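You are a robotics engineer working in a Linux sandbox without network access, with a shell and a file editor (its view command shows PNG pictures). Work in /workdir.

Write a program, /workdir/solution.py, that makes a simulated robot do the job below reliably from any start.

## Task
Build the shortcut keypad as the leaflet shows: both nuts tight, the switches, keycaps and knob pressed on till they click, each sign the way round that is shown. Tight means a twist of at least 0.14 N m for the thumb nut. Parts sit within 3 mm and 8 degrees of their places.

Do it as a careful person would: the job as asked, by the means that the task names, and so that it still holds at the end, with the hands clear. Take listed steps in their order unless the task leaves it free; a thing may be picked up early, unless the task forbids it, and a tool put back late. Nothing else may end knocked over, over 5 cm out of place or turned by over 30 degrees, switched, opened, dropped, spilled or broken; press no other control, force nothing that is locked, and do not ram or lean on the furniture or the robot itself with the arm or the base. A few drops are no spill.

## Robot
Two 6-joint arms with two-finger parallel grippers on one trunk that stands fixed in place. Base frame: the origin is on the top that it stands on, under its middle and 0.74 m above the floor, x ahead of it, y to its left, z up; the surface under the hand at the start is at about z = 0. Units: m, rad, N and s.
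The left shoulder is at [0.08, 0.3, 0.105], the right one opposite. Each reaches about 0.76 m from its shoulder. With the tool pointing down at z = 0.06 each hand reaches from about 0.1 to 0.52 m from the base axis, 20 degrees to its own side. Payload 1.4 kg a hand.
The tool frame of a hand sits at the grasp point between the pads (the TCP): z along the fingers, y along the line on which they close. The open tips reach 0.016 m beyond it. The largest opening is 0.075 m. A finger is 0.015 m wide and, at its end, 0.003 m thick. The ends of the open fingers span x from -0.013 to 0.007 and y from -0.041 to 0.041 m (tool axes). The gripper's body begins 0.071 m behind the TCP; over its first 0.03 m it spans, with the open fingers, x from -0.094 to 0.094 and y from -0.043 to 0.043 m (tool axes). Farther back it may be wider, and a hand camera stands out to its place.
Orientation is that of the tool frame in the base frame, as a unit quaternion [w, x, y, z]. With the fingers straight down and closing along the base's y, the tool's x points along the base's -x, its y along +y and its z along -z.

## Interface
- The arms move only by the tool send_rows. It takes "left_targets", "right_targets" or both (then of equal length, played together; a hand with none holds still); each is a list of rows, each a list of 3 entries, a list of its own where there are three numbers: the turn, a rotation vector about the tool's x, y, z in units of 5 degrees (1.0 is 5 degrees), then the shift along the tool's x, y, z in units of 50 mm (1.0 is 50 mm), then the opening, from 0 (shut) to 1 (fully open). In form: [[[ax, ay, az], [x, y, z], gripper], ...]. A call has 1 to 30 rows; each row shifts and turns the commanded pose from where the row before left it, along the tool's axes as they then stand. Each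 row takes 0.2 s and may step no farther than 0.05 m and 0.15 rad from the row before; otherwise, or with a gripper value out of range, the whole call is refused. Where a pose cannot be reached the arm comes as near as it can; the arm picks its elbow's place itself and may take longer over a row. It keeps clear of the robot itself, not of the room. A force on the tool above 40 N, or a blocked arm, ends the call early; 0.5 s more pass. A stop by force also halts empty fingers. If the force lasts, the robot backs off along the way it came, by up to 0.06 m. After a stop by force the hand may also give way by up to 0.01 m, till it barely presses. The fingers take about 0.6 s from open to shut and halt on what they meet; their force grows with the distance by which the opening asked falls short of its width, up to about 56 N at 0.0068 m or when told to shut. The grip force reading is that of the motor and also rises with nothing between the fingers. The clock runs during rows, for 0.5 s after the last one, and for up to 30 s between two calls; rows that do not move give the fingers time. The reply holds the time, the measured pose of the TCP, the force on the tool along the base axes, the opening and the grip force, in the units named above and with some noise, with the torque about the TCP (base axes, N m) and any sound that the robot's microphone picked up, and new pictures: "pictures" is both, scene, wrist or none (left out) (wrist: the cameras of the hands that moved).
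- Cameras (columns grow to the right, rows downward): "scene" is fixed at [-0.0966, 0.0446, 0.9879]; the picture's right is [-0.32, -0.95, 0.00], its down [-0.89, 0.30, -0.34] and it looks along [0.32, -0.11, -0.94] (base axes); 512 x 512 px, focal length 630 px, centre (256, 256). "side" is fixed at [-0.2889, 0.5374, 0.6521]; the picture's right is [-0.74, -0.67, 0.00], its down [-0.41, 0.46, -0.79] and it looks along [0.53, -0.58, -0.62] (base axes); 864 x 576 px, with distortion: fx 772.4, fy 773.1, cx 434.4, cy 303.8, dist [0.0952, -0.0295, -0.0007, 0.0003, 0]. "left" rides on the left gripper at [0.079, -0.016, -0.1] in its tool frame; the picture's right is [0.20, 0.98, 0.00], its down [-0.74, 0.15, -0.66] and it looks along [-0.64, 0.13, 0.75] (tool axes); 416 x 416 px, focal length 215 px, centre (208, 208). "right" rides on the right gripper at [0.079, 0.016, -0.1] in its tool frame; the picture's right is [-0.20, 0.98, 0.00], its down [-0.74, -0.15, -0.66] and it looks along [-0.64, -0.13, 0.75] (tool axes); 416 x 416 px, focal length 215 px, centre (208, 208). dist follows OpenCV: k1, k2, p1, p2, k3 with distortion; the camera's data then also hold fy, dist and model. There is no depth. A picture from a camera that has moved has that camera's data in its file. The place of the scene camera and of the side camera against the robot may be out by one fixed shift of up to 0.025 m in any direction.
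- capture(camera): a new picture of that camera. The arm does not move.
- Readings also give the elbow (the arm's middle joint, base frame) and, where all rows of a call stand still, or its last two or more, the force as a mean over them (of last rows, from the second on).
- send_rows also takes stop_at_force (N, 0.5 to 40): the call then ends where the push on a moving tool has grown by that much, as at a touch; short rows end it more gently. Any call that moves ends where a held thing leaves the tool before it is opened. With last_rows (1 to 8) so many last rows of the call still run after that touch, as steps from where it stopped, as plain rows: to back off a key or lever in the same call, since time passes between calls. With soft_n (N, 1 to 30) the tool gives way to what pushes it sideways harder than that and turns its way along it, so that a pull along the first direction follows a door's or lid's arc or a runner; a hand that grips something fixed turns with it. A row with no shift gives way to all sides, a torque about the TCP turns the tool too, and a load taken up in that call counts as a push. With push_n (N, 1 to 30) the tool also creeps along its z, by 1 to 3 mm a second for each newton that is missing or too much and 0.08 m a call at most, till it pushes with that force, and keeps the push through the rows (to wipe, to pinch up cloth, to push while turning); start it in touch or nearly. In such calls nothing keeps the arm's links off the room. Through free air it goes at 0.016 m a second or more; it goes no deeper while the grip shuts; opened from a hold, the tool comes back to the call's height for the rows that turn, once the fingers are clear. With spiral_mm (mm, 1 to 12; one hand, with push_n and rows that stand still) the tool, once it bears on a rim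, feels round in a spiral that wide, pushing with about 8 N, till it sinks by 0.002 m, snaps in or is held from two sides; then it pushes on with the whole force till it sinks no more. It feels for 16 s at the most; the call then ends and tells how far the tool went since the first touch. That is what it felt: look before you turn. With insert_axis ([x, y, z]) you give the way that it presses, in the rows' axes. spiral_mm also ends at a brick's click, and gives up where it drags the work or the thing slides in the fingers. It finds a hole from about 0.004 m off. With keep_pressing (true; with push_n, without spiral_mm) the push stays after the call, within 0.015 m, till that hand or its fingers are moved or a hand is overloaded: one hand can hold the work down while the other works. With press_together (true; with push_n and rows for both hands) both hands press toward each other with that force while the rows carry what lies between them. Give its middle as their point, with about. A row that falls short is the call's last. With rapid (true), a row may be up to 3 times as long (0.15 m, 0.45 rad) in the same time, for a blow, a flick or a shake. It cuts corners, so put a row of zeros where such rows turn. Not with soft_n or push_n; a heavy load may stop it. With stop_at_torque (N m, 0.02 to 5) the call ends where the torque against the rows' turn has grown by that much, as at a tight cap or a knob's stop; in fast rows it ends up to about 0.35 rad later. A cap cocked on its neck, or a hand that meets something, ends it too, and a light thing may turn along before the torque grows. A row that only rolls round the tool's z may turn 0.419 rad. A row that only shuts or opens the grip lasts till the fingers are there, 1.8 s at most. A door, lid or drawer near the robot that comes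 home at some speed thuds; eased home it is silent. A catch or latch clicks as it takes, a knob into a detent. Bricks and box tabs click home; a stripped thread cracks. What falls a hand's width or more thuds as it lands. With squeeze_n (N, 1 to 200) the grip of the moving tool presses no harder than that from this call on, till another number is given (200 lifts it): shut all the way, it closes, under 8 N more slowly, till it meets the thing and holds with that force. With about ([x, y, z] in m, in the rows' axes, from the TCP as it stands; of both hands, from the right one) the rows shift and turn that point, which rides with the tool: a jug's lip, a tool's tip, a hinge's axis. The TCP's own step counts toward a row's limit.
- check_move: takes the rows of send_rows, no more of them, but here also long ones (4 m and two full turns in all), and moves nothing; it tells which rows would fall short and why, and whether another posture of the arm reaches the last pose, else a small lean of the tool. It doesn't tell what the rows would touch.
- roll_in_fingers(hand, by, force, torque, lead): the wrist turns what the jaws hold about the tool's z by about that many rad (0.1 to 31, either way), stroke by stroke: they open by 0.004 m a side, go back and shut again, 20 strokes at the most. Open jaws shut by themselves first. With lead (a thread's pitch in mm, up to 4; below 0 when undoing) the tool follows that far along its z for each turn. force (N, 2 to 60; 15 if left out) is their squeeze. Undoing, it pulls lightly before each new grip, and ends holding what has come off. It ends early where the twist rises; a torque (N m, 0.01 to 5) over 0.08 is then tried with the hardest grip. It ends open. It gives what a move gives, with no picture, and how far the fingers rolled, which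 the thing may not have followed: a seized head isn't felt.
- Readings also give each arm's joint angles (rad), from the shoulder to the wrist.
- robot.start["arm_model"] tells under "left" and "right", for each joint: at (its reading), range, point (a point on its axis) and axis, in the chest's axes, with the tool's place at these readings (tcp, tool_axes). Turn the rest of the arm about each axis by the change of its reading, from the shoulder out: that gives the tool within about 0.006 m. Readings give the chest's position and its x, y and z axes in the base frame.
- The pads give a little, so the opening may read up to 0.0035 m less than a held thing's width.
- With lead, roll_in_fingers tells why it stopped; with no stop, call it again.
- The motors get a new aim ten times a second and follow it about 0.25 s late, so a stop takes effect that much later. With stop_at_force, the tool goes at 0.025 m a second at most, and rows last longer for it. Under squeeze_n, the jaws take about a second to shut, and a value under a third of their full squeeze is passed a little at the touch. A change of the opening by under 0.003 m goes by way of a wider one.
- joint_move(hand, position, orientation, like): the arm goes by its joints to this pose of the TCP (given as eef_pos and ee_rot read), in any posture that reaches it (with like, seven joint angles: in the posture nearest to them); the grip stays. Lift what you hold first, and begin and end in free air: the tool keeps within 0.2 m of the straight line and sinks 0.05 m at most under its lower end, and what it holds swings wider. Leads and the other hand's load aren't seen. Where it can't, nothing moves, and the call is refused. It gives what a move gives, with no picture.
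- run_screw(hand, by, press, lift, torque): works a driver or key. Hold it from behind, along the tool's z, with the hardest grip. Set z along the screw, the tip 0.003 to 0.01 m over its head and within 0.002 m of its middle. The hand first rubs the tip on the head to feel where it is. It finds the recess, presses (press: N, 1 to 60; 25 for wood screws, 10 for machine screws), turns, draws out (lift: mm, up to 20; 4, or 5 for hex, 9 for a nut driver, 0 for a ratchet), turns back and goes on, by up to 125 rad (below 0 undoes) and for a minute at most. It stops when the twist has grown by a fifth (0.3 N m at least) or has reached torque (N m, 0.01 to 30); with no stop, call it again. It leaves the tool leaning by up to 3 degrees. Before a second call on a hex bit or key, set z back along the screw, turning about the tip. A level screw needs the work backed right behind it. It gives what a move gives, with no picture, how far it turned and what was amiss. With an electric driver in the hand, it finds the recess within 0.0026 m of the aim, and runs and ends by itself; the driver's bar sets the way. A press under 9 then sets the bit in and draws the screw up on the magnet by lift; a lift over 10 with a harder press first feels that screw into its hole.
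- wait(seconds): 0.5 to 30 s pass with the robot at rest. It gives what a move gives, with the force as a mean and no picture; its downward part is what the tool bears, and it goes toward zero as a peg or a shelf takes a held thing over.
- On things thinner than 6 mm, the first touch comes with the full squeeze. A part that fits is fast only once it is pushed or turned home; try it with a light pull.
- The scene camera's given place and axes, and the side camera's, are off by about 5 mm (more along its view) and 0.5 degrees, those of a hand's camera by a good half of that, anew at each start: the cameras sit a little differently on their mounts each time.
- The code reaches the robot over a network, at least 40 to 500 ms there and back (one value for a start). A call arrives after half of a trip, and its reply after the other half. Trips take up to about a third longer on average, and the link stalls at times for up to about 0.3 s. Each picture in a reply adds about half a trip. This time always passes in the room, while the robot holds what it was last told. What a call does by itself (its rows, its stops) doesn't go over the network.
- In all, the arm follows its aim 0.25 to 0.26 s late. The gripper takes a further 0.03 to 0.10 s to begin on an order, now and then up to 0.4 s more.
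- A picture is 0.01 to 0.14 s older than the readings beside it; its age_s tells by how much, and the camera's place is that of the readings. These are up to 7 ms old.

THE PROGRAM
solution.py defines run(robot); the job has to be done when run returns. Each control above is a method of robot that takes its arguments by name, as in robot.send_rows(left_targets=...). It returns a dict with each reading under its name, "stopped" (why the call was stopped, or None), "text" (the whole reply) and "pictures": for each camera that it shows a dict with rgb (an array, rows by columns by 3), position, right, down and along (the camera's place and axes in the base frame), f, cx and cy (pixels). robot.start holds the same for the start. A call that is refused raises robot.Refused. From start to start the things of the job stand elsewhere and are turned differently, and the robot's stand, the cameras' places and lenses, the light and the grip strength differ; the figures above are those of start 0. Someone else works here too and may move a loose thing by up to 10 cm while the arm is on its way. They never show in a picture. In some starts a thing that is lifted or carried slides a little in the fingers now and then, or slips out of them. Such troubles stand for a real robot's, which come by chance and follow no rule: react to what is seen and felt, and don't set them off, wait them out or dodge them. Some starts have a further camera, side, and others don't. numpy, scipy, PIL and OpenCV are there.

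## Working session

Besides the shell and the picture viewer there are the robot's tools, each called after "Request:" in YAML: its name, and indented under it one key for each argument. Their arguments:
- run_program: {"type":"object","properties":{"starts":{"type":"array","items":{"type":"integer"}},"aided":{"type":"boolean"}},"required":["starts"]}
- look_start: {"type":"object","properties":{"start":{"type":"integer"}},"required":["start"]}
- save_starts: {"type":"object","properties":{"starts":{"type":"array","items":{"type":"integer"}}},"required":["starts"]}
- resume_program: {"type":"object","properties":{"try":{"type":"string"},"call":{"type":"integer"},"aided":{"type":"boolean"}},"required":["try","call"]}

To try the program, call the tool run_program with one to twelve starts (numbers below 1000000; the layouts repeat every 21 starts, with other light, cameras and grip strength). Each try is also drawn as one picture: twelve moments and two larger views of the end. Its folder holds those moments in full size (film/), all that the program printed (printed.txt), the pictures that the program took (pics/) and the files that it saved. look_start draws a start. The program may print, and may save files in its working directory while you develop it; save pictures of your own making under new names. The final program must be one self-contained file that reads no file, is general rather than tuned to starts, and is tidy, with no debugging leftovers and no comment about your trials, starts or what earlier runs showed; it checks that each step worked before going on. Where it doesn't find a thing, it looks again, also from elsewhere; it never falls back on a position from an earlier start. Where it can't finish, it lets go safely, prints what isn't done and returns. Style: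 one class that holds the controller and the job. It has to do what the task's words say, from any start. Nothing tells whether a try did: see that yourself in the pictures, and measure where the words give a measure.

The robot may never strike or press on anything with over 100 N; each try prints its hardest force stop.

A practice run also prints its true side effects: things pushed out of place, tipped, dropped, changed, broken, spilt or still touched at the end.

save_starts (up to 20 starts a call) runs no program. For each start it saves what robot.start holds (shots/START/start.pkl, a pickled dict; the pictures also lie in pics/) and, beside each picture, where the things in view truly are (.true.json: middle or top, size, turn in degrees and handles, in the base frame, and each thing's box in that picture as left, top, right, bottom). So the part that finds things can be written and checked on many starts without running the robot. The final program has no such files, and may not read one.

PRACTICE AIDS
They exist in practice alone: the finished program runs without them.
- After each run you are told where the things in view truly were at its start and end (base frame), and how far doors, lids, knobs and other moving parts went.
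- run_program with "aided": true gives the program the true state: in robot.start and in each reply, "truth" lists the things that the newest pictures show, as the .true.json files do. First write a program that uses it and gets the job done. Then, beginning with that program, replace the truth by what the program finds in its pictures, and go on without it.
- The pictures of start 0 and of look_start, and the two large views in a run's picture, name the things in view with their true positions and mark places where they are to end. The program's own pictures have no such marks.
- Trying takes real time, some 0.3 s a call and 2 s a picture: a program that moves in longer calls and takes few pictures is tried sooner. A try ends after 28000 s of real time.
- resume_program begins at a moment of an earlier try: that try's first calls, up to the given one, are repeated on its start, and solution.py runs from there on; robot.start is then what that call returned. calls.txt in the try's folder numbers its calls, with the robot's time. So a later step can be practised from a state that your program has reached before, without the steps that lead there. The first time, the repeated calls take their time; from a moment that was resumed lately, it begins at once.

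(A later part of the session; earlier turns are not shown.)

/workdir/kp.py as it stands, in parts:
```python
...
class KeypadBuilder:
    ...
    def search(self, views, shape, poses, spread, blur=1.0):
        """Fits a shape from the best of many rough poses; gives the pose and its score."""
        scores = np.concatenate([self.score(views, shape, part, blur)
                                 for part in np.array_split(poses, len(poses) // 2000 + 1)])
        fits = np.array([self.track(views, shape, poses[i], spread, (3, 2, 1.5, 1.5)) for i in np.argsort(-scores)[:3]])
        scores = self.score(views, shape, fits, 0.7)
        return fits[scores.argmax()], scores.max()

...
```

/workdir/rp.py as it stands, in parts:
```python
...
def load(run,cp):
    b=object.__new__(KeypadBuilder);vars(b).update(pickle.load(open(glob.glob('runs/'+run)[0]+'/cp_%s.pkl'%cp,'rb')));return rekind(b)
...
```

```bash
cd /workdir; cat src/50_plan.py src/70_job.py; cat dv.py ed.py mk.sh lv.sh
```

```text
    # ------------------------------------------------------------------ planning

    @staticmethod
    def hand_points(gap):
        """Points on the fingers, the four corners of each tip first, and on the gripper's body."""
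        heights = np.array([15.2, 8, 0, -8, -17, -32, -48, -68]) * MM
        sections = np.transpose([np.interp(-heights, -FINGER_SECTIONS[:, 0], column) for column in FINGER_SECTIONS.T])
        fingers = [[x, side * (gap / 2 + y), z] for z, low, high, thick in sections
                   for x in (low, high) for y in (0, thick) for side in (-1, 1)]
        return np.vstack([fingers, grid(span(0.09, 0.03), span(0.04, 0.02), [-0.071, -0.1]).T])

    @staticmethod
    def outside(past):
        """The distance from a box of points that lie so far past each of its sides; negative inside."""
        return norm(past.clip(0), axis=-1) + past.max(-1).clip(None, 0)

    def crowding(self, points, ignored=None, margin=6 * MM):
        """By how many mm sets of points come too near to things, summed over the things."""
        boxes = [(thing.pose @ level(*thing.kind.middle), thing.kind.half, 0) for thing in self.things
                 if thing is not ignored and thing.pose is not None]
        low = points[..., 2] < 0.02
        nearest = np.ones(low.shape)
        nearest[low] = np.hypot(self.clutter.query(points[low][:, :2], distance_upper_bound=margin)[0],
                                (points[low][:, 2] - 0.01).clip(0))
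        total = 0.5 * (margin - nearest.min(-1)).clip(0)
        for pose, half, radius in boxes + self.fixtures:
            near = (abs(points - pose[:3, 3]) < abs(pose[:3, :3]) @ half + radius + margin).all(-1)
            past, distance = abs(carry(inv(pose), points[near])) - half, np.ones(near.shape)
            past = np.c_[self.outside(past[:, :2]) - radius, past[:, 2]]
            distance[near] = self.outside(past)
            total = total + (margin - distance.min(-1)).clip(0)
        return total / MM

    def allowed(self, arm, path):
        """How many of these joint aims in a row the robot would reach."""
        text = self.robot.check_move(**{arm.name + '_targets': self.rows(arm, path)})['text']
        short = re.search(r'fall short\W+rows? (\d+)', text)
        return len(path) if 'every row is in reach' in text else int(short.group(1)) - 1 if short else 0

    def hub(self, arm, joints):
        """Joints of an upright hand at an easy distance from its shoulder, turned like these."""
        return np.r_[np.clip(joints[0], -1.0, 1.0), PARK[1:5], joints[5]]

    def make_way(self, arm):
        """Parks the other arm."""
        if self.busy not in (None, arm):
            self.travel(self.busy, PARK)

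    def travel(self, arm, joints, **options):
        """Goes up, across and down again, by way of an easy distance from the shoulder if things are in the way."""
        self.make_way(arm)
        self.busy = None if joints is PARK else arm
        start, end = (self.above(arm, pose, max(CRUISE - pose[2, 3], 0))[0]
                      for pose in self.tool(arm, np.array([arm.link, joints])))
        points = self.hand_points(max(arm.gap, arm.opening * FULL_GAP))
        if arm.load:
            kind = arm.load.kind
            points = np.vstack([points, carry(arm.hold, grid(*map(span, kind.half, kind.half)).T + kind.middle)])
        first, last = self.hub(arm, start), self.hub(arm, end)
        ways = [[start, *middle, end] for middle in ([], [first], [last], [first, last])]
        sweeps = [np.vstack([np.linspace(a, b, 9) for a, b in zip(way, way[1:])]) for way in ways]
        costs = [self.crowding(carry(self.tool(arm, sweep), points), arm.load, 0.015).max() + len(way)
                 for way, sweep in zip(ways, sweeps)]
        way = next((ways[i] for i in np.argsort(costs) if self.allowed(arm, sweeps[i]) == len(sweeps[i])), ways[-1])
        stops = [stop for stop, before in zip(way, [arm.link] + way) if abs(stop - before).max() > 0.02]
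        return self.send(arm, self.route(arm, [stop for stop in stops if abs(stop - joints).max() > 0.02] + [joints]), **options)

    def grasps(self, kind):
        """Ways to hold a part: the tool's poses in the part's frame, before and after the grip has set the part
        straight between the pads, how awkward each is, and whether it will do at the keypad."""
        if kind is PLATE:
            yaw, pitch, roll, along = grid([0, 180], span(30, 15), span(18, 6), [0, -20, 20])
        else:
            yaw, pitch, roll, along = grid(np.arange(0, 360, 90 if kind.turns else 15), span(36, 12), span(24, 12), 0)
        shift = kind.handle - (along + 20 * (kind is PLATE)) * MM * np.cos(yaw * DEG)
        poses = []
        for tipped in (roll, roll * (kind is PLATE)):
            lean = frame(turn(np.outer(pitch, [0, DEG, 0])) @ turn(np.outer(tipped, [DEG, 0, 0])), [0, 0, 0])
            spin = level(yaw=yaw * DEG) @ DOWN @ lean @ level(-PAD, 0, 4 * MM - TIP)
            tips = carry(spin, self.hand_points(kind.width)[:8])[..., 2].reshape(-1, 4, 2).min(1)
            poses.append(level(shift, 0, kind.tips - (tips.max(1) if kind is PLATE else tips.min(1))) @ spin)
        blind = (kind is BOARD) * (1 - np.cos(yaw * DEG))
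        awkward = (abs(pitch) / 12) ** 1.3 + abs(roll) / 4 + abs(along) / 15 + blind
        return *poses, awkward, (roll == 0) & (abs(pitch) <= 15 * kind.long)

    def effort(self, arm, thing, tools, opening):
        """What speaks against these poses of the tool; infinite where they are out of reach."""
        joints, reached = self.solve(arm, tools, 0.05)
        effort, joints, tools = np.full(reached.shape, np.inf), joints[reached], tools[reached]
        if reached.any():
            room = np.minimum(joints - arm.limits[:, 0], arm.limits[:, 1] - joints).min(-1)
            points = carry(tools, self.hand_points(thing.kind.width + opening))
            crowded = self.crowding(points, thing) + (0.02 - points[:, 64:, 2].min(1)).clip(0) / MM
            cramped = (0.2 - norm(tools[:, :2, 3] - arm.points[0, :2], axis=-1)).clip(0) * 20
            effort[reached] = 0.6 * crowded + 4 * (0.2 - room).clip(0) + cramped + 0.2 * abs(joints[:, 0])
        return effort

    def targets(self, thing):
        """The equally good poses of a part on the keypad."""
        turns = thing.kind.turns or 12
        return self.base.pose @ level(thing.x, 0, thing.kind.seat, np.arange(turns) * 2 * np.pi / turns)

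    def free_spots(self, thing):
        """Poses on the open table where a part can be put down to take a new grip."""
        places = level(*grid(np.arange(0.14, 0.4, 0.02), span(0.4, 0.02)))
        extent = max(thing.kind.half[0], 0.02)
        ring = np.vstack([circle(2 * extent, 0.005, count=12), circle(extent, 0.005, count=6), [[0, 0, 0.005]]])
        costs = self.crowding(carry(places, ring), thing, 0.025) + 40 * norm(places[:, :2, 3] - [0.28, 0], axis=1)
        chosen = []
        for place in places[np.argsort(costs)]:
            if len(chosen) < 3 and all(norm(place - other) > 0.07 for other in chosen):
                chosen.append(place)
        return np.vstack([place @ level(yaw=np.arange(0, 360, 45) * DEG) for place in chosen])

    def plan(self, thing):
        """Chooses the arm, the grip and where to bring a part: to the keypad, or first to a free spot."""
        before, after, awkward, plain = self.grasps(thing.kind)
        plain = np.flatnonzero(plain)
        targets, direct, picks, places, verdicts = self.targets(thing), [], [], [], {}
        for arm in self.arms:
            tools = targets[:, None] @ after[plain]
            placing = self.effort(arm, thing, tools, 6 * MM)
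            if thing.kind in (SWITCH, CAP):
                placing += 9 * abs(tools[..., :3, 1] @ self.base.pose[:3, 0])
            picking = self.effort(arm, thing, thing.pose @ before, OPENING) + awkward
            swings = abs(wrap(heading(targets) - heading(thing.pose))) * (0.7 if thing.kind.long else 0.1)
            direct += [(picking[i] + costs.min(), arm, i, targets[costs.argmin()], True)
                       for i, costs in zip(plain, placing.T + swings)]
            picks.append(picking)
            places.append(placing.min(0) + awkward[plain])

        def staged():
            spots = self.free_spots(thing)
            onward = np.min([self.effort(arm, thing, spots[:, None] @ after[plain], OPENING) + placing
                             for arm, placing in zip(self.arms, places)], (0, 2))
            if thing.kind is PLATE:
                spots = spots @ frame(inv(levelled(thing.pose))[:3, :3] @ thing.pose[:3, :3],
                                      [0, 0, PLATE.half[1] * abs(thing.pose[2, 1])])
            for arm, picking in zip(self.arms, picks):
                best = np.argsort(picking)[:40]
                staging = self.effort(arm, thing, spots @ after[best, None], 6 * MM) + onward
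                yield from ((picking[i] + 4 + costs.min(), arm, i, spots[costs.argmin()], False)
                            for i, costs in zip(best, staging))

        for limit, more in ((4 + np.min(picks) + np.min(places), list), (np.inf, staged)):
            for cost, arm, i, goal, final in sorted([*direct, *more()], key=lambda option: option[0]):
                tools = thing.pose @ before[i], goal @ after[i]
                if cost < limit and all(self.in_reach(arm, tool, verdicts, 5 * MM) for tool in tools):
                    self.note('plan', thing.name, arm.name, final, cost, awkward[i], len(verdicts), goal[:2, 3] / MM)
                    return Record(arm=arm, grasp=before[i], hold=inv(after[i]), goal=goal, final=final)
        raise Stuck('no hand can reach the %s' % thing.name)

    def in_reach(self, arm, tool, verdicts, margin):
        """Asks the robot whether it would come down to a pose, and a margin past it, without meeting itself."""
        key = arm.name, tool.tobytes()
        if key not in verdicts:
            self.make_way(arm)
            hover = backed(tool, HOVER)
            poses = [at_height(hover, max(CRUISE, hover[2, 3])), hover, backed(tool, HOVER / 2),
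                     *(level(*np.array([[0, 0, -2], [1, 0, 0], [0, 1, 0], [-1, 0, 0], [0, -1, 0]]).T * margin) @ tool)]
            joints, reached = self.above(arm, np.array(poses))
            hub = self.hub(arm, joints[0])
            path = np.vstack([np.linspace(arm.aim, hub, 4)[1:], np.linspace(hub, joints[0], 5)[1:-1], joints])
            verdicts[key] = reached.all() and self.solve(arm, tool, 0.015)[1] and self.allowed(arm, path) == len(path)
        return verdicts[key]

    # ------------------------------------------------------------------ the job

    def bring(self, thing):
        """Takes one part from where it lies to its place, or one step nearer; gives whether it is there."""
        if thing.pose is None and not self.locate(thing):
            raise Stuck('the %s is nowhere to be seen' % thing.name)
        plan = self.plan(thing)
        slot = inv(self.base.pose) @ plan.goal
        if plan.final and thing.kind.long:
            self.measure_studs(plan.arm, at_height(slot, 0.052) @ inv(plan.hold))
        if not self.pick(thing, plan):
            return False
        if plan.final:
            self.mount(thing, slot, plan.arm)
        else:
            self.set_down(thing, plan.goal, plan.arm)
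        return plan.final

    def recover(self, thing):
        """After a mishap: puts down what is still held, or lets go and looks where the part has got to."""
        arm = self.busy
        if arm.load and arm.gap > thing.kind.width - 5 * MM:
            self.withdraw(arm)
            spots = self.free_spots(thing)
            return self.set_down(thing, spots[self.effort(arm, thing, spots @ inv(arm.hold), 6 * MM).argmin()], arm)
        if arm.load:
            thing.pose = at_height(levelled(self.tool(arm) @ arm.hold), 0)
        self.release(arm, max(thing.kind.width + 10 * MM - arm.gap, 0))
        self.withdraw(arm)
        self.locate(thing)

    def fit(self, thing):
        """Brings one part to its place, trying again after mishaps."""
        for _ in range(10):
            try:
                if self.bring(thing):
                    return self.tighten(thing) if thing.kind is NUT else None
            except Mishap as mishap:
                self.note('MISHAP', str(mishap)[:110], self.sounds)
                self.recover(thing)
        raise Stuck('the %s could not be fitted' % thing.name)

    def build(self):
        if not self.views:
            self.survey()
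            self.calibrate()
            self.find_parts()
        for thing in self.things:
            if thing.slot is None:
                self.note('checkpoint', thing.name)
                self.fit(thing)
        if self.busy:
            self.travel(self.busy, PARK)
import os
for k in('OMP_NUM_THREADS','OPENBLAS_NUM_THREADS'): os.environ[k]='1'
import sys,pickle,glob,time; sys.path.insert(0,'/workdir')
from kp import *
import kp
cv2.setNumThreads(1)
np.set_printoptions(suppress=True,linewidth=220,precision=1)
class Tap:
    """logs every call"""
    def __init__(s,r): s.r=r;s.start=r.start;s.Refused=r.Refused;s.log=[('start',{},r.start)]
    def __getattr__(s,n):
        def f(**k):
            r=getattr(s.r,n)(**k);s.log.append((n,k,r));return r
        return f
def pack(v): return Record(**{**vars(v),'image':v.image.astype(np.uint8)})
def save(b,name='state.pkl',**extra):
    d={k:v for k,v in vars(b).items() if k not in('robot','reply','views')};d['views']=[pack(v) for v in b.views];d.update(extra);pickle.dump(d,open(name,'wb'))
def restore(run,name='state.pkl',cls=None):
    b=object.__new__(cls or KeypadBuilder);vars(b).update(pickle.load(open((glob.glob('/workdir/runs/'+run)+glob.glob('/workdir/st/'+run))[0]+'/'+name,'rb')))
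    for v in b.views+getattr(b,'close',[]): v.image=v.image.astype(np.float32)
    return b
KINDS=dict(base=BASE,board=BOARD,plate=PLATE,nut=NUT,switch=SWITCH,keycap=CAP,knob=KNOB)
def rekind(b):
    for t,n in zip(b.things,leaflet()): t.kind,t.shape,t.colour=n.kind,n.shape,n.colour
    return b
def fmt(x):
    if isinstance(x,np.ndarray): return '['+' '.join('%.1f'%v for v in x.ravel())+']'
    if isinstance(x,(float,np.floating)): return '%.2f'%x if abs(x)<1 else '%.1f'%x
    return str(x)
class Dev(KeypadBuilder):
    """logs notes to log.txt, fits to fits.pkl, checkpoints to cp_N.pkl"""
    calls0=0;stop=None
    def calls(s): return s.calls0+len(s.robot.log)-1
    def note(s,*w):
        if w[0]=='checkpoint':
            pickle.dump({**{k:v for k,v in vars(s).items() if k not in('robot','reply','views','fits')},'views':[Record(**{**vars(v),'image':None,'free':None}) for v in s.views],'calls0':s.calls()},open('cp_%s.pkl'%w[1].replace(' ','_'),'wb'))
            if not s.calls0 and w[1]=='board': save(s)
        k=[i for i,x in enumerate(w) if hasattr(x,'camera')]
        if k:
            v=w[k[0]];s.fits=getattr(s,'fits',[]);w,rest=w[:k[0]]+('#%d'%len(s.fits),),w[k[0]+1:]
            s.fits.append((w[0],s.calls(),Record(**{**vars(pack(v)),'arm':Record(name=v.arm.name,lens=v.arm.lens)}),*[np.array(x,np.float32) for x in rest],s.reply.get('truth')))
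        open('log.txt','a').write('%d %.0fs '%(s.calls(),s.reply['clock'])+' '.join(map(fmt,w))+'\n')
        if w[0]=='checkpoint' and w[1]==s.stop: raise KeyboardInterrupt
def session(robot,cls=Dev,resume=None,stop=None,job=None):
    import traceback
    r=Tap(robot)
    if resume:
        b=object.__new__(cls);vars(b).update(pickle.load(open(glob.glob('/workdir/runs/'+resume[0])[0]+'/cp_%s.pkl'%resume[1],'rb')));rekind(b);b.robot=r;b.reply=robot.start
    else: b=cls(r)
    b.stop=stop
    try: (job or cls.build)(b)
    except KeyboardInterrupt: pass
    except Exception as e: open('log.txt','a').write(traceback.format_exc());print('EXC',repr(e)[:200])
    finally:
        pickle.dump(getattr(b,'fits',[]),open('fits.pkl','wb'));pickle.dump([(n,k,{a:c for a,c in x.items() if a!='pictures'}) for n,k,x in r.log],open('log.pkl','wb'));print('cpu %.0f'%time.process_time())
def sub(f,a,b):
    f='/workdir/src/'+f;s=open(f).read(); assert s.count(a)==1,(f,s.count(a),a); open(f,'w').write(s.replace(a,b))
def method(f,name,new):
    """replace a method (with its decorator) by new text"""
    import re
    f='/workdir/src/'+f;s=open(f).read();m=re.search(r'(    @staticmethod\n)?    def %s\(.*?\n(?=\n    (def |@|# ---)|\n\ndef |\Z)'%name,s,re.S);assert m,name
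    open(f,'w').write(s[:m.start()]+(new.strip('\n')+'\n' if new else '')+s[m.end()+(not new):])
#!/bin/sh
cd /workdir; cat src/*.py > kp.py; python3 -m pyflakes kp.py 2>/dev/null; python3 -c "import kp"
#!/bin/sh
# lv.sh run [grep -v pattern]
for r in runs/$1; do echo "== $r"; grep -v -E "trim|^ |${2:-xxx}" $r/log.txt | sed 's/-0\.0/0/g; s/ 0\.0\b/ 0/g' | cut -c1-130; done
```

```bash
cd /workdir; cat src/60_handle.py; cat hs.py lr.py
```

```text
    # ------------------------------------------------------------------ watching the keypad and the hand

    def keypad_shape(self, eye, floor):
        """The edges of the keypad, as far as it is built, that lie above a height and can be seen from a point."""
        shapes = []
        for thing in self.things:
            if thing.slot is not None:
                shape = thing.shape.reshape(-1, 4, 3) @ thing.slot[:3, :3].T
                shape[:, 0] += thing.slot[:3, 3]
                points, shown = carry(self.base.pose, shape[:, 0]), shape[:, 0, 2] > floor
                for other in self.things:
                    if other is not thing and other.pose is not None:
                        box = inv(other.pose @ level(*other.kind.middle))
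                        start, way = carry(box, points), (eye - points) @ box[:3, :3].T
                        near, far = np.sort([(side * other.kind.half - start) / way for side in (-1, 1)], 0)
                        shown &= near.max(1).clip(0) > far.min(1)
                shapes.append(shape[shown].reshape(-1, 12))
        return np.vstack(shapes)

    def place_keypad(self, pose):
        for thing in self.things:
            if thing.slot is not None:
                thing.pose = pose @ thing.slot

    def watch_keypad(self, view, reach=0, spread=(2, 2, 2, 0.6, 0.6, 1)):
        """Fits the keypad's topmost layer to a picture, from up to so many mm off; gives whether it is there."""
        floor = max(thing.kind.seat for thing in self.things[:3] if thing.slot is not None)
        shape = self.keypad_shape(view.camera[:3, 3], floor + MM)
        x, y, z, yaw = grid(span(reach, 1.5), span(reach, 1.5), span(reach / 2, 3), span(reach / 4, 1.5))
        poses = (levelled(self.base.pose) if reach else self.base.pose) @ level(x * MM, y * MM, z * MM, yaw * DEG)
        pose, score = self.search([view], shape, poses, spread, 1.2)
        self.note('keypad', score, untwist(inv(self.base.pose) @ pose) / np.repeat([MM, DEG], 3), view, shape, pose)
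        if score > 0.22:
            self.place_keypad(pose)
        return score > 0.22

    def visit_keypad(self, arm, tool):
        """Goes to a pose over the keypad, given in the keypad's frame, and measures the keypad from there."""
        for _ in range(3):
            view = self.travel(arm, self.above(arm, self.base.pose @ tool)[0], look=True)
            if arm.load:
                self.watch_load(view, 3)
            if self.watch_keypad(view, 7.5):
                return view
            whole = Record(**{**vars(self.base), 'shape': self.keypad_shape(self.base.pose[:3, 3] + [0, 0, 0.3], 0)})
            if not self.locate(whole):
                break
            self.place_keypad(whole.pose)
        raise Stuck('the keypad is nowhere to be seen')

    def measure_studs(self, arm, tool):
        """Measures the keypad with an empty hand: from its middle, where both studs show, and from a pose where
        a long part will hide them."""
        arm.opening = 1.0
        middle = frame(tool[:3, :3], [*tool[:2, 0] * 0.02, tool[2, 3] + 0.01])
        views = [self.visit_keypad(arm, middle), self.move(arm, self.base.pose @ tool, look=True)]
        floor = 14 * MM if self.board.slot is None else BOARD.seat + MM
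        shape = self.keypad_shape(views[0].camera[:3, 3], floor)
        pose = self.track(views, shape, levelled(self.base.pose), [3, 3, 3, 0.6, 0.6, 1], (2, 2, 1.5, 1.5))
        self.note('studs', untwist(inv(self.base.pose) @ pose) / np.repeat([MM, DEG], 3), views[0], shape, pose)
        self.place_keypad(self.track(views[1:], shape, pose, [1, 1, 0.2, 0.1, 0.1, 0.1], (1.5, 1.5)))
        self.note('studs', untwist(inv(pose) @ self.base.pose) / np.repeat([MM, DEG], 3), views[1], shape, self.base.pose)

    def watch_load(self, view, reach=0, spread=None):
        """Fits the held part to a picture.  The spread is along and about the part's own axes, turned so that
        the pads lie along y."""
        arm = view.arm
        thing, pose = arm.load, view.tool @ arm.hold
        spread = spread or ([2, 1, 3, 3, 3, 2] if thing.kind.long else [0.4, 0.3, 2, 1, 3, 1])
        across = level(yaw=heading(inv(arm.hold)))
        shape = (thing.shape.reshape(-1, 4, 3) @ across[:3, :3]).reshape(-1, 12)
        z, pitch = grid(span(reach, 1), span(2 * reach, 2))
        poses = pose @ across @ twist(np.outer(z, [0, 0, MM, 0, 0, 0]) + np.outer(pitch * thing.kind.long, [0, 0, 0, 0, DEG, 0]))
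        fitted, score = self.search([view], shape, poses, spread)
        self.note('load', score, untwist(inv(pose @ across) @ fitted) / np.repeat([MM, DEG], 3), view, shape, fitted)
        thing.pose = fitted @ inv(across)
        arm.hold = inv(view.tool) @ thing.pose
        return score

    # ------------------------------------------------------------------ handling

    def push(self, arm):
        """The force with which the tool pushes down, from how far the joints trail their aims."""
        return -np.linalg.solve(self.jacobian(arm, arm.motor).T, STIFFNESS * (arm.aim - arm.motor))[2]

    def touch_down(self, arm, tool, depth):
        """Lowers the open fingers from a pose onto what is expected so far below; gives its height."""
        for beyond in (0, 6 * MM):
            self.press(arm, level(0, 0, -depth - beyond) @ tool, 5)
            if self.push(arm) > 3:
                break
        lowest = carry(self.tool(arm), self.hand_points(arm.gap)[:8])[:, 2].min()
        self.note('table', lowest / MM, self.push(arm))
        return lowest + GIVE * self.push(arm)

    def pick(self, thing, plan):
        """Looks at a part from close by and grips it.  Gives False if it has to be planned anew."""
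        arm, kind, planned = plan.arm, thing.kind, thing.pose
        arm.opening = (kind.width + OPENING) / FULL_GAP
        view = self.travel(arm, self.above(arm, backed(planned @ plan.grasp, HOVER))[0], look=True)
        if not self.confirm(thing, view):
            self.locate(thing)
            return False
        turned = untwist(inv(planned) @ thing.pose)[3:] / [5, 5, 20]
        if abs(turned).max() > DEG or not self.in_reach(arm, thing.pose @ plan.grasp, {}, MM):
            return False
        clear = backed(thing.pose @ plan.grasp, min(kind.top - kind.tips + 6 * MM, 15 * MM))
        self.move(arm, clear)
        self.trim(arm, np.eye(4), clear, 2 * MM, 0)
        if kind is not PLATE:
            handle, eye = (thing.pose @ level(kind.handle, 0, kind.floor))[:3, 3], view.camera[:3, 3]
            floor = self.touch_down(arm, thing.pose @ plan.grasp, kind.tips - kind.floor)
            thing.pose[:3, 3] += (eye - handle) * (floor - handle[2]) / (eye[2] - handle[2])
        self.move(arm, thing.pose @ plan.grasp, pace=0.3, free=False)
        self.trim(arm, np.eye(4), thing.pose @ plan.grasp, 1.2 * MM, kind.half[0])
        view = self.send(arm, [arm.motor], free=False, look=True)
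        spread = [2, 2, 2 if kind is PLATE else 0.3, *([2, 1, 1] if kind.long else [0.1, 0.1, 3])]
        pose, score = self.search([view], thing.shape, thing.pose @ level(*grid(span(3, 1), span(3, 1)) * MM), spread)
        self.note('before', score, untwist(inv(thing.pose) @ pose) / np.repeat([MM, DEG], 3), view, thing.shape, pose)
        self.grip(arm, 0, squeeze_n=40 if kind.long else 25)
        self.note('gap', arm.gap / MM, (inv(view.tool) @ pose)[:3, 3] / MM)
        if abs(arm.gap - kind.width + MM) > 2.5 * MM:
            raise Mishap('the fingers missed the %s' % thing.name)
        arm.load, arm.hold = thing, self.settled(inv(view.tool) @ pose, plan.hold, kind)
        self.move(arm, backed(view.tool, HOVER), pace=0.5)
        return True

    @staticmethod
    def settled(found, planned, kind):
        """Where a part comes to lie in the hand when the pads have centred it and set it straight."""
        handle = level(kind.handle, 0, kind.tips + 4 * MM) if kind is not PLATE else level(inv(planned)[0, 3])
        shift = (found @ handle - planned @ handle)[:3, 3] * [1, 0, 1]
        return frame(np.eye(3), shift) @ planned

    def release(self, arm, room=10 * MM):
        """Takes the push off and opens the fingers."""
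        arm.load, arm.opening = None, min((arm.gap + room) / FULL_GAP, 1)
        self.send(arm, [arm.motor], free=False)

    def withdraw(self, arm):
        self.move(arm, backed(self.tool(arm), 25 * MM), pace=0.4)

    def set_down(self, thing, goal, arm):
        """Puts the held part on the table."""
        tool = goal @ inv(arm.hold)
        self.travel(arm, self.above(arm, tool, 15 * MM)[0])
        self.press(arm, tool, 6)
        self.move(arm, self.tool(arm), free=False)
        thing.pose = at_height(levelled(self.tool(arm) @ arm.hold), 0)
        self.release(arm)
        self.withdraw(arm)

    def align(self, arm, slot, height):
        """Trims and looks by turns, till the held part would sink onto a pose on the keypad."""
        kind = arm.load.kind
        lever = kind.half[0] * bool(kind.turns)
        for _ in range(3):
            self.trim(arm, arm.hold, self.base.pose @ at_height(slot, height), 0.3 * MM, lever, sinking=True)
            if kind.long:
                break
            before = self.base.pose @ slot
            view = self.send(arm, [arm.aim], look=True)
            arm.load.pose = view.tool @ arm.hold
            self.watch_keypad(view)
            if norm((self.base.pose @ slot - before)[:2, 3]) < 0.3 * MM:
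                break

    def lower(self, arm, slot):
        """Lowers the held part in steps, for as long as it follows; gives whether it has gone in."""
        kind = arm.load.kind
        for count, height in enumerate(np.linspace(kind.entry, kind.seat, round((kind.entry - kind.seat) / (6 * MM)) + 1)[1:]):
            if count:
                self.press(arm, self.base.pose @ at_height(now, height) @ inv(arm.hold), 1)
            else:
                self.sink(arm, arm.hold, (self.base.pose @ at_height(slot, height - MM))[2, 3])
            now = inv(self.base.pose) @ self.tool(arm) @ arm.hold
            self.note('sunk', height / MM, untwist(inv(at_height(slot, height)) @ now) / np.repeat([MM, DEG], 3), self.push(arm), self.sounds)
            if now[2, 3] > height + 2.7 * MM:
                return count > 0 and now[2, 3] < kind.entry - 8 * MM
        return True

    def mount(self, thing, slot, arm):
        """Brings the held part over its place and lowers it, a little aside each time, till it goes in."""
        kind = thing.kind
        clear = kind.entry + (9 if kind.long else 5) * MM
        first = at_height(slot, 0.052) @ inv(arm.hold)
        if kind.long:
            self.watch_load(self.travel(arm, self.above(arm, self.base.pose @ first)[0], look=True), 3)
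        else:
            self.visit_keypad(arm, first)
        for x, y in HOPS:
            aim = slot @ level(x * MM, y * MM)
            self.move(arm, self.base.pose @ at_height(aim, clear) @ inv(arm.hold))
            self.align(arm, aim, kind.entry)
            if self.lower(arm, aim):
                break
            now = inv(self.base.pose) @ self.tool(arm) @ arm.hold
            view = self.move(arm, self.base.pose @ at_height(now, clear) @ inv(arm.hold), look=True, pace=0.3)
            self.watch_load(view, 3)
            if kind is not BOARD:
                self.watch_keypad(view, spread=[1, 1, 0.1, 0.05, 0.05, 0.3])
        else:
            raise Mishap('the %s does not go in' % thing.name)
        now = inv(self.base.pose) @ self.tool(arm) @ arm.hold
        self.press(arm, self.base.pose @ at_height(now, kind.seat) @ inv(arm.hold), kind.force)
        now = inv(self.base.pose) @ self.tool(arm) @ arm.hold
        self.note('pressed', untwist(inv(slot) @ now) / np.repeat([MM, DEG], 3), self.push(arm), self.sounds)
        self.move(arm, self.tool(arm), free=False)
        now = inv(self.base.pose) @ self.tool(arm) @ arm.hold
        self.note('eased', untwist(inv(slot) @ now) / np.repeat([MM, DEG], 3), self.push(arm), self.sounds)
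        self.release(arm)
        thing.slot, thing.pose = slot, self.base.pose @ slot
        self.withdraw(arm)
        self.note('left', self.sounds)
        self.sounds = []

    # ------------------------------------------------------------------ the nuts

    def stroke_poses(self, nut, height, yaws):
        return self.base.pose @ level(nut.x, 0, height + TIP, yaws) @ DOWN @ level(-PAD)

    def stroke_range(self, nut):
        """The arm with the longest run of turns, clockwise from above, in which it can work on a nut."""
        yaws, options = -np.arange(72) * 5 * DEG, []
        tools = self.stroke_poses(nut, 0.028, yaws)
        for arm in self.arms:
            joints, efforts = self.solve(arm, tools)[0], self.effort(arm, nut, tools, OPENING)
            for count, start in itertools.product((35, 28, 21, 14), range(0, 72, 2)):
                window = (start + np.arange(count)) % 72
                if abs(np.diff(joints[window, 5])).max() < 1:
                    cost = efforts[window].max() + 150 / count + (arm is not self.busy)
                    options.append((cost, arm, joints[window[::3]], yaws[start] + yaws[:count]))
        for cost, arm, path, window in sorted(options, key=lambda option: option[0]):
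            self.make_way(arm)
            path = np.vstack([np.linspace(arm.aim, self.hub(arm, path[0]), 4)[1:], path])
            if cost < np.inf and self.allowed(arm, path) == len(path):
                self.note('window', arm.name, len(window), cost)
                return arm, window
        raise Stuck('no hand can turn the %s' % nut.name)

    def sweep(self, arm, nut, height, yaws, **options):
        """Turns the hand about a nut."""
        joints = self.solve(arm, self.stroke_poses(nut, height, yaws))[0]
        ahead = np.tanh(np.gradient(joints, axis=0) / 0.01) * (SLIDE + BACKLASH)
        self.send(arm, (joints + ahead)[1:], **options)

    def turn_to(self, arm, nut, height, yaws, yaw, **options):
        """Turns the hand about a nut as fast as it goes; gives how far it has turned clockwise."""
        start = self.stroke_angle(arm, yaws)
        self.sweep(arm, nut, height, np.linspace(start, yaw, int(abs(yaw - start) / (22 * DEG)) + 2), rapid=True, **options)
        return start - self.stroke_angle(arm, yaws)

    def stroke_angle(self, arm, yaws):
        return yaws.mean() + wrap(heading(inv(self.base.pose) @ self.tool(arm) @ DOWN) - yaws.mean())

    def draw_tight(self, arm, nut, yaws):
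        """Turns a nut on in small steps with a firm grip; gives whether the twist has reached its mark."""
        start, twists = min(yaws.mean() + 45 * DEG, yaws[0]), [0]
        self.turn_to(arm, nut, 0.030, yaws, start)
        self.grip(arm, 0, squeeze_n=40)
        for yaw in np.arange(start, max(start - 100 * DEG, yaws[-1]) + 6 * DEG, -6 * DEG):
            self.sweep(arm, nut, 0.028, yaw - np.array([0, 3, 6]) * DEG, free=False)
            twists.append(self.reply[arm.name + '_ft_torque'][2])
            if np.mean(twists[-2:]) > TIGHT:
                break
        self.note('draw', np.array(twists) * 100, arm.gap / MM)
        self.release(arm, 12 * MM)
        return np.mean(twists[-2:]) > TIGHT

    def tighten(self, nut):
        """Runs a nut down its stud stroke by stroke, then draws it tight."""
        (arm, yaws), turned = self.stroke_range(nut), 0
        arm.opening = (NUT.width + 12 * MM) / FULL_GAP
        self.visit_keypad(arm, inv(self.base.pose) @ self.stroke_poses(nut, 0.055, yaws.mean()))
        self.move(arm, self.stroke_poses(nut, 0.047, yaws.mean()))
        self.trim(arm, np.eye(4), self.stroke_poses(nut, 0.047, yaws.mean()), 1.5 * MM, 0)
        self.move(arm, self.stroke_poses(nut, 0.032, yaws.mean()))
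        while turned < 10 * 2 * np.pi:
            height = max(0.032 - turned / (2 * np.pi) * 0.5 * MM, 0.029)
            self.turn_to(arm, nut, height, yaws, yaws[0])
            self.grip(arm, 0, squeeze_n=10)
            gap = arm.gap
            turned += self.turn_to(arm, nut, height, yaws, yaws[-1], free=False, stop_at_torque=0.1)
            stopped = self.reply['stopped']
            self.note('stroke', turned / DEG, gap / MM, (inv(self.stroke_poses(nut, height, self.stroke_angle(arm, yaws))) @ self.tool(arm))[:3, 3] / MM, self.reply[arm.name + '_ft_torque'][2] * 100, bool(stopped))
            self.release(arm, 12 * MM)
            if (stopped or turned > 6.5 * 2 * np.pi) and self.draw_tight(arm, nut, yaws):
                nut.slot = at_height(nut.slot, 25 * MM)
                return self.withdraw(arm)
        raise Stuck('the %s does not get tight' % nut.name)
import pickle,glob,sys,re
for run in sorted(glob.glob('runs/'+sys.argv[1])):
  L=pickle.load(open(run+'/log.pkl','rb'));last={};out=[]
  cps={int(l.split()[0]):l.split(None,3)[3].strip() for l in open(run+'/log.txt') if 'checkpoint' in l}
  for i,(n,k,r) in enumerate(L):
    if r.get('heard'): out.append('%d %r'%(i,r['heard']))
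    for t in r.get('truth') or []:
        if 'key' in t['name'] and 'base' not in t['name'] and .02<t['centre'][2]<.0395:
            v=(t['foot_top_z'],t['tilt'])
            if last.get(t['name'])!=v: out.append('%d %s%s %d-%d t%d'%(i,t['name'][:3],t['name'][-3:],v[0][0]*1e3,v[0][1]*1e3,v[1]));last[t['name']]=v
    if i in cps: out.append('\n  ['+cps[i]+']')
  print(run,'; '.join(out))
# lr.py run lo hi : replies
import pickle,glob,sys,re
L=pickle.load(open(glob.glob('runs/'+sys.argv[1])[0]+'/log.pkl','rb'))
for i in range(int(sys.argv[2]),min(int(sys.argv[3]),len(L))):
    n,k,r=L[i]
    if n=='check_move': continue
    a='right' if 'right_targets' in k or k.get('hand')=='right' else 'left'
    print(i,n[:4],a[0],len(k.get(a+'_targets',[])),{x:y for x,y in k.items() if 'targets' not in x and x!='pictures'},'g%.2f'%k[a+'_targets'][-1][2] if a+'_targets' in k else '',r.get('clock'),r.get(a+'_eef_pos'),'F',r.get(a+'_wrist_force'),'T',r.get(a+'_ft_torque'),r.get(a+'_finger_gap'),r.get(a+'_finger_force'),r.get('heard') or '',(r.get('stopped') or '')[:150])
```

```bash
cd /workdir; ls runs | tail -12; grep -h checkpoint runs/043_start68/log.txt | tr '\n' ';'; echo; awk '$1>=330 && $1<=440' runs/043_start68/log.txt | sed 's/-0\.0/0/g; s/ 0\.0\b/ 0/g' | cut -c1-140 | head -120
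```

```text
040_start63
040_start64
040_start66
040_start74
041_start63
042_start63
043_start64
043_start65
043_start66
043_start67
043_start68
043_start74
30 76s checkpoint board;72 159s checkpoint plate;99 191s checkpoint first nut;219 383s checkpoint second nut;314 541s checkpoint red switch;361 596s checkpoint blue switch;398 638s checkpoint yellow switch;429 676s checkpoint green switch;463 717s checkpoint brown switch;509 774s checkpoint teal keycap;569 856s checkpoint orange keycap;614 910s checkpoint purple keycap;671 988s checkpoint pink keycap;
330 561s   trim [-1.3 0.3 0 -11.1] [-2.7 0 5.1 0 0 0] [-5.5 -1.2 -5.7 4.9 2.8 0.6]
331 562s   trim [-0.5 -0.3 0 -17.2] [1.5 0 2.9 0 0 0] [-2.6 -3.2 5.8 3.0 1.1 -1.4]
332 563s   trim [-0.4 -0.4 0 -17.4] [2.0 0 2.8 0 0 0] [-2.3 -1.1 7.2 1.0 0.1 -0.3]
333 564s   trim [-0.6 -0.2 0 -15.7] [0.7 0 3.4 0 0 0] [5.9 -1.8 8.0 1.4 1.3 1.6]
334 565s   trim [0.0 -0.2 0 -15.6] [1.1 0 0.4 0 0 0] [5.9 -1.3 6.1 1.1 0 0.6]
335 566s keypad 0.37 [0.2 0 -1.2 1.1 0 0.2] #36
335 566s   trim [0.0 -0.3 0 -12.1] [1.9 0 0.6 0 0 0] [6.0 -1.1 6.0 0.9 0 0.6]
336 567s   trim [-0.5 -0.3 0 -11.5] [1.1 0 2.9 0 0 0] [5.3 -0.2 1.2 2.6 -0.6 -0.6]
337 568s   trim [0.1 -0.2 0 -10.5] [1.1 0 0 0 0 0] [6.3 -0.3 3.3 1.5 -0.1 0.8]
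338 569s keypad 0.38 [0.3 0.3 -0.1 0.4 -0.3 0] #37
339 571s sunk 19.7 [-1.1 0.3 3.1 0.3 3.8 0.6] 4.2 []
340 572s load 0.35 [0.4 -0.2 -0.3 0 -1.9 -0.2] #38
340 572s keypad 0.36 [0.1 -0.4 0.1 0 0 0] #39
341 573s   trim [1.1 -0.4 0 -4.4] [3.4 0 -4.1 0 0 0] [-1.0 -9.7 4.8 -1.5 -4.5 -5.1]
342 574s   trim [1.2 0 0 -6.5] [1.5 0 -5.4 0 0 0] [9.2 -2.4 -9.0 -0.6 0.6 -3.7]
343 575s   trim [0.2 0.1 0 -6.3] [-0.6 0 -1.1 0 0 0] [3.9 -2.1 -7.6 -0.1 -0.7 -3.8]
344 576s keypad 0.39 [0.6 0.7 0.1 0 -0.6 0.2] #40
344 576s   trim [0.8 0 0 -2.8] [1.1 0 -3.8 0 0 0] [4.1 -2.3 -7.3 -0.1 -0.1 -3.2]
345 578s   trim [0.8 0 0 -2.8] [1.1 0 -3.5 0 0 0] [4.0 -0.7 -9.3 -0.1 0 -1.0]
346 578s   trim [0.7 -0.1 0 -2.1] [1.2 0 -3.1 0 0 0] [2.7 -0.3 -11.5 0.3 -1.2 -0.8]
347 579s   trim [0.4 0 0 -2.6] [0.4 0 -1.8 0 0 0] [2.9 0 -11.2 -0.5 0.4 -0.8]
348 580s   trim [0 -0.2 0 -2.6] [0.9 0 0.4 0 0 0] [2.9 -0.5 -10.1 -0.2 -0.3 -0.2]
349 582s keypad 0.39 [-0.1 0.2 0.5 0.3 -0.1 0.1] #41
350 583s sunk 19.7 [-1.1 -0.3 2.8 0.2 3.3 0.3] 4.1 []
351 584s load 0.22 [-0.3 0 0.3 0.1 1.5 0.1] #42
351 584s keypad 0.39 [0.0 -0.7 0 0 0 -0.2] #43
352 586s   trim [2.1 -0.1 0 -7.2] [2.9 0 -9.5 0 0 0] [8.0 -4.8 10.0 -6.6 8.6 1.5]
353 587s   trim [0.9 -0.2 0 -6.7] [2.1 0 -3.8 0 0 0] [9.3 1.2 -9.4 -1.1 2.9 0.5]
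354 588s   trim [-0.3 -0.1 0 -3.2] [0.0 0 1.5 0 0 0] [9.4 0.9 -5.0 -1.7 1.7 2.5]
355 589s keypad 0.39 [0 0.8 0.9 0.3 -0.3 0.2] #44
355 589s   trim [-0.2 0.1 0 -0.2] [-0.7 0 0.8 0 0 0] [8.0 0.7 -4.9 -1.3 1.6 2.5]
356 590s keypad 0.39 [0.0 -0.2 0.3 -0.4 -0.1 -0.1] #45
357 592s sunk 19.7 [-1.6 -0.3 2.3 -0.1 3.5 0.2] 3.3 []
358 593s pressed [-1.0 -3.2 -2.1 -1.0 4.2 0.2] 16.6 []
359 594s eased [-0.5 -1.5 -0.9 -0.5 4.0 0.3] 0.82 []
361 596s left []
361 596s checkpoint blue switch
363 596s plan blue switch left True 3.3 0.00 2 [225.7 359.9]
365 600s confirm blue switch 0.45 [1.1 -1.6 0.2] #46
367 602s   trim [0.9 0.8 -2.2 -0.6] [0.0 12.1 -6.0 0 0 0] [-5.8 18.0 1.3 -5.0 -6.7 1.5]
368 603s   trim [1.3 1.2 0.4 1.9] [-0.1 3.6 -6.3 0 0 0] [-1.5 16.2 -10.1 -2.8 -1.9 2.8]
369 604s table 0.69 9.3
370 606s   trim [0.2 3.5 2.0 2.6] [-7.9 -0.5 -8.0 0 0 0] [-4.7 -7.5 -9.2 2.2 11.3 -3.7]
371 606s   trim [0.4 1.5 1.4 -2.8] [-2.6 -1.7 -3.8 0 0 0] [-5.5 -2.6 -10.7 1.6 4.5 -0.6]
372 608s   trim [-0.6 0.5 0.3 -2.7] [-2.5 -1.3 0.4 0 0 0] [-5.5 -0.2 -8.9 0.8 1.3 -0.1]
373 609s before 0.45 [-0.6 0.3 -0.3 0 0 -1.6] #47
374 611s gap 14.3 [-0.1 -1.5 22.1]
377 615s load 0.43 [-0.5 0.1 -0.5 -0.3 1.9 0.1] #48
377 615s keypad 0.46 [0.4 -0.5 -0.2 -1.6 0.5 -0.2] #49
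378 617s   trim [-0.8 -1.0 0 -3.4] [5.6 0 5.5 0 0 0] [8.0 3.0 8.1 -1.5 3.8 6.1]
379 618s   trim [-0.7 0.3 0 3.0] [-2.2 0 2.9 0 0 0] [6.2 -2.4 9.3 -0.8 3.7 3.2]
380 619s   trim [0.3 0 0 2.2] [-0.1 0 -1.7 0 0 0] [-4.3 -0.1 4.9 0.7 0.5 1.5]
381 620s   trim [0.4 -0.7 0 -2.1] [4.2 0 -0.7 0 0 0] [0.2 -1.3 -5.5 0.4 0.2 0.7]
382 621s   trim [0.2 -0.6 0 -1.1] [3.6 0 0.2 0 0 0] [7.0 -0.9 -1.9 1.0 0 0.4]
383 622s   trim [0.1 -0.5 0 1.0] [3.0 0 0.5 0 0 0] [8.6 -0.3 -0.6 0.3 0 1.7]
384 622s   trim [0.1 -0.5 0 0.5] [2.9 0 0.4 0 0 0] [10.6 0.1 0.1 -0.1 0.1 0]
385 624s   trim [-0.5 -0.2 0 1.7] [1.2 0 2.9 0 0 0] [9.8 0.3 -0.8 2.8 -0.5 -1.1]
386 624s   trim [-1.1 0.8 0 9.8] [-4.7 0 4.2 0 0 0] [2.0 -4.3 7.4 1.6 -1.7 0]
387 625s   trim [-1.3 -0.5 0 7.0] [2.4 0 6.8 0 0 0] [-2.3 -1.5 8.4 3.2 -1.7 3.1]
389 627s keypad 0.44 [-0.7 0.3 -1.2 1.4 0.5 0] #50
389 627s   trim [-0.5 0.2 0 7.6] [-1.2 0 2.3 0 0 0] [5.4 -2.0 5.2 4.0 0.1 0.5]
390 628s   trim [-1.3 0.1 0 8.0] [-1.0 0 5.9 0 0 0] [4.8 -3.4 5.6 4.9 -0.7 0]
391 630s   trim [-0.9 0.4 0 9.0] [-2.3 0 3.7 0 0 0] [3.9 -1.1 6.0 3.1 0.2 0.1]
392 630s   trim [-0.2 0 0 7.5] [-0.1 0 1.0 0 0 0] [-4.0 1.6 3.8 2.1 -0.4 0.3]
393 632s keypad 0.45 [-0.2 0 -0.4 0.2 0.3 0] #51
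394 633s sunk 19.7 [-0.7 -0.6 -1.4 -0.8 3.6 -0.5] 0.53 ['snap']
395 634s pressed [-0.8 -2.6 -2.6 -1.3 3.7 -0.5] 14.7 ['snap']
396 636s eased [-0.2 -1.1 -1.6 -0.7 3.6 -0.3] 0.54 ['snap']
398 638s left ['snap', 'pop']
398 638s checkpoint yellow switch
400 638s plan yellow switch left True 3.8 0.00 2 [228.1 336.0]
402 643s confirm yellow switch 0.40 [2.2 0.3 -0.3] #52
404 644s   trim [0.6 0.5 0.4 -4.0] [2.8 -0.9 -1.1 0 0 0] [3.5 2.1 10.0 -13.0 -6.2 1.5]
405 646s table 0.93 11.5
406 647s   trim [-0.9 2.8 2.1 2.8] [-5.8 0.4 -9.2 0 0 0] [-7.3 -11.8 -9.4 1.2 3.7 -7.2]
407 648s   trim [-1.0 1.0 0.7 -4.4] [-5.9 0.7 -3.6 0 0 0] [-10.5 -4.7 -8.3 0.8 1.6 -9.3]
408 649s   trim [-0.5 0.3 0.5 -6.4] [-2.9 -2.5 -0.5 0 0 0] [-4.6 -1.9 -9.3 1.9 0.2 -2.0]
409 650s before 0.41 [-1.2 0.5 -0.2 0 0 -2.4] #53
410 652s gap 15.1 [-0.2 -0.4 21.1]
413 657s load 0.38 [-0.5 0.1 1.2 -0.1 4.6 0.1] #54
413 657s keypad 0.47 [0.2 -0.3 0.2 -1.2 -0.1 -0.1] #55
414 659s   trim [1.4 0.1 0 -3.7] [-1.5 0 -6.9 0 0 0] [8.0 2.1 4.1 -1.5 13.0 12.6]
415 660s   trim [0.4 0.9 0 2.2] [-5.9 0 -3.1 0 0 0] [3.8 -4.3 -11.4 2.3 4.3 5.5]
416 661s   trim [0.3 0.3 0 -0.5] [-2.2 0 -1.8 0 0 0] [-4.6 -1.4 -12.0 0.6 2.3 3.8]
417 662s   trim [0.1 -0.4 0 -2.4] [2.1 0 -0.2 0 0 0] [-1.6 -0.7 -12.9 0.7 0.8 3.6]
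418 663s   trim [-0.4 0.5 0 1.5] [-2.4 0 1.7 0 0 0] [1.9 -4.8 -4.0 1.9 1.1 1.3]
419 664s   trim [0.0 0.3 0 2.6] [-1.5 0 -0.4 0 0 0] [-4.8 -0.8 6.0 -1.3 0.6 2.5]
420 665s keypad 0.46 [-0.3 0 -0.3 1.0 0.2 0] #56
420 665s   trim [-0.2 0.4 0 2.5] [-2.0 0 0.5 0 0 0] [-5.1 -1.2 6.2 -1.5 0.2 2.4]
421 666s   trim [-0.1 0.3 0 2.1] [-1.8 0 0.3 0 0 0] [-7.3 -0.4 1.8 -0.5 -0.2 0.3]
422 667s   trim [-0.3 -0.1 0 5.3] [0.7 0 1.7 0 0 0] [-5.1 -0.7 0.5 0 0 5.5]
423 668s   trim [0.1 -0.1 0 3.7] [0.4 0 -0.2 0 0 0] [-6.4 0.2 1.5 2.4 0.2 0]
424 669s keypad 0.44 [0.1 0 -0.1 0 -0.2 0.1] #57
425 670s sunk 19.7 [-0.9 -0.3 1.0 -0.2 4.1 -0.4] 3.1 []
426 672s pressed [-1.4 -1.9 -0.9 -0.6 4.7 -0.6] 17.1 []
427 673s eased [-0.7 -0.4 1.0 -0.1 4.4 -0.7] 1.6 []
429 676s left []
429 676s checkpoint green switch
431 676s plan green switch left True 3.4 0.00 2 [230.5 312.3]
433 680s confirm green switch 0.41 [0.1 -0.6 0.2] #58
435 682s   trim [-2.8 3.3 5.1 9.3] [-9.6 -14.9 5.3 0 0 0] [-8.0 -14.3 1.3 -1.5 1.3 -0.2]
436 683s   trim [-1.1 2.6 5.1 5.9] [-6.3 -12.6 0.8 0 0 0] [-10.7 -23.6 0.7 -4.5 -0.3 -0.4]
437 684s   trim [0.5 0.3 4.9 0.5] [0 -12.0 1.0 0 0 0] [-8.2 -30.5 0.2 -1.3 -0.1 0.7]
438 685s table -0.18 10.0
439 687s   trim [2.6 2.5 5.2 1.7] [-1.7 -6.2 -11.4 0 0 0] [-1.5 -10.3 -17.1 3.3 6.3 0.2]
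440 688s before 0.39 [0 0.8 -0.1 0 0 1.9] #59
```

```bash
cd /workdir; cat > hop.py <<'E'
import glob,re,sys,pickle,numpy as np
for run in sorted(glob.glob('runs/'+sys.argv[1])):
  L=pickle.load(open(run+'/log.pkl','rb'));cur=None;print('==',run)
  for l in open(run+'/log.txt'):
    w=l.split()
    if 'checkpoint' in l: cur=' '.join(w[3:]);
    if len(w)>2 and w[2]=='sunk' and re.search(sys.argv[2],cur):
      i=int(w[0]);v=re.search(r'\[(.*?)\] (\S+) (.*)',l);T=[t for t in L[i][2].get('truth') or [] if all(x in t['name'] for x in cur.replace('keycap','cap').replace('first ','').replace('second ','').split()) and t['centre'][2]>.022]
      print(cur[:3]+cur[-3:],i,w[3],v.group(1).replace('-0.0','0'),'F',v.group(2),v.group(3).replace('[]',''),'|',*['%d t%d'%(t['foot_top_z'][0]*1e3,t['tilt']) for t in T[-1:]])
E
python3 hop.py '043_start6[458]' 'switch'; python3 - <<'E'
import pickle
L=pickle.load(open('/workdir/runs/043_start64/log.pkl','rb'))
for t in L[-1][2]['truth'][:4]: print(t)
print([t['name'] for t in L[-1][2]['truth']])
E
```

```text
== runs/043_start64
redtch 836 19.7 0 -1.8 5.7 -7.1 1.3 0.6 F 0.39  | 24 t5
redtch 863 19.7 -0.1 0.3 2.2 -2.1 0.9 0.1 F -0.20  | 22 t4
blutch 893 19.7 0.0 -0.6 -0.2 -1.7 0.6 0.7 F 1.3 ['snap'] | 20 t2
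yeltch 933 19.7 2.8 -0.6 7.4 1.0 -0.4 0.4 F 6.8  | 25 t4
yeltch 955 19.7 -1.3 -0.6 4.2 -0.1 1.7 0.1 F 4.5  | 19 t8
yeltch 968 19.7 1.3 -0.1 8.3 -1.1 2.2 1.0 F 7.5  | 25 t11
yeltch 982 19.7 0.8 -0.3 6.8 -0.6 2.5 0.9 F 6.4  | 20 t11
yeltch 1008 19.7 -0.2 -1.2 5.0 -2.3 2.9 3.1 F 5.4  | 21 t13
yeltch 1027 19.7 -0.9 1.0 4.4 0.5 4.0 1.4 F 4.1  | 21 t13
yeltch 1040 19.7 1.3 -0.9 10.2 0.2 2.0 0.6 F 9.6  | 25 t14
yeltch 1050 19.7 1.3 -1.1 9.7 0.8 2.4 -0.5 F 9.5  | 24 t16
yeltch 1067 19.7 1.4 -1.4 8.8 -0.8 2.6 1.8 F 7.9  | 24 t17
yeltch 1077 19.7 0.5 -1.4 6.9 -0.9 1.5 1.5 F 6.1  | 22 t14
yeltch 1116 19.7 0 -0.6 1.3 -1.8 0.3 0 F 2.9  | 20 t8
gretch 1157 19.7 0.4 -0.3 2.8 -0.1 0 -0.3 F 0.89  | 23 t3
gretch 1167 19.7 0.7 0.2 2.0 0.5 -0.4 -0.3 F 1.2  | 24 t4
brotch 1212 19.7 -0.2 -0.4 -1.8 -0.6 -0.4 -0.2 F -0.72 ['snap'] | 20 t2
== runs/043_start65
redtch 410 19.7 1.1 0.6 3.0 0.3 -0.5 -0.4 F 0.58  | 25 t4
redtch 424 19.7 0.4 -0.2 2.8 -0.8 -1.0 -0.2 F -0.20  | 25 t4
redtch 441 19.7 0.6 0.1 2.6 0 -1.4 -0.2 F 1.1  | 25 t3
blutch 512 19.7 -0.6 -0.4 1.2 -2.1 4.2 -0.4 F 2.7 ['snap'] | 19 t4
yeltch 552 19.7 1.3 -0.8 7.2 2.6 0.7 -0.6 F 3.9  | 25 t3
yeltch 566 19.7 -1.0 0.8 3.2 0.2 1.9 0 F 2.4  | 24 t4
yeltch 586 19.7 1.1 -0.5 7.2 0.5 1.1 -0.1 F 6.4  | 25 t5
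yeltch 598 19.7 0.2 -0.1 2.1 1.1 0.9 -0.2 F 2.0  | 20 t6
gretch 655 19.7 0 0.4 0.3 4.1 -2.4 0.0 F -0.08  | 20 t4
brotch 714 19.7 -1.8 0.1 2.7 0.6 4.1 0.1 F 2.5 ['snap'] | 20 t3
== runs/043_start68
redtch 339 19.7 -1.1 0.3 3.1 0.3 3.8 0.6 F 4.2  | 24 t4
redtch 350 19.7 -1.1 -0.3 2.8 0.2 3.3 0.3 F 4.1  | 24 t2
redtch 357 19.7 -1.6 -0.3 2.3 -0.1 3.5 0.2 F 3.3  | 24 t3
blutch 394 19.7 -0.7 -0.6 -1.4 -0.8 3.6 -0.5 F 0.53 ['snap'] | 19 t3
yeltch 425 19.7 -0.9 -0.3 1.0 -0.2 4.1 -0.4 F 3.1  | 20 t5
gretch 459 19.7 -2.2 0.7 2.6 1.1 5.6 0.8 F 4.5  | 25 t2
brotch 505 19.7 -0.4 0.9 1.8 3.5 0.8 -0.4 F 3.4  | 20 t6
{'name': 'keypad base', 'centre': [0.117, -0.069, 0.019], 'size': [0.226, 0.074, 0.037], 'yaw': 93.0, 'tilt': 0, 'foot_top_z': [0.0, 0.037]}
{'name': 'circuit board', 'centre': [0.11, -0.069, 0.027], 'size': [0.21, 0.044, 0.018], 'yaw': 93.0, 'tilt': 0, 'foot_top_z': [0.018, 0.036]}
{'name': 'switch plate', 'centre': [0.109, -0.069, 0.023], 'size': [0.214, 0.048, 0.004], 'yaw': -87.0, 'tilt': 0, 'foot_top_z': [0.021, 0.025]}
{'name': 'thumb nut', 'centre': [0.105, 0.026, 0.032], 'size': [0.02, 0.02, 0.013], 'yaw': -45.0, 'tilt': 0, 'foot_top_z': [0.025, 0.038]}
['keypad base', 'circuit board', 'switch plate', 'thumb nut', 'thumb nut', 'red key switch', 'blue key switch', 'yellow key switch', 'green key switch', 'brown key switch', 'teal keycap', 'orange keycap', 'purple keycap', 'pink keycap', 'cream keycap', 'knurled knob']
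```

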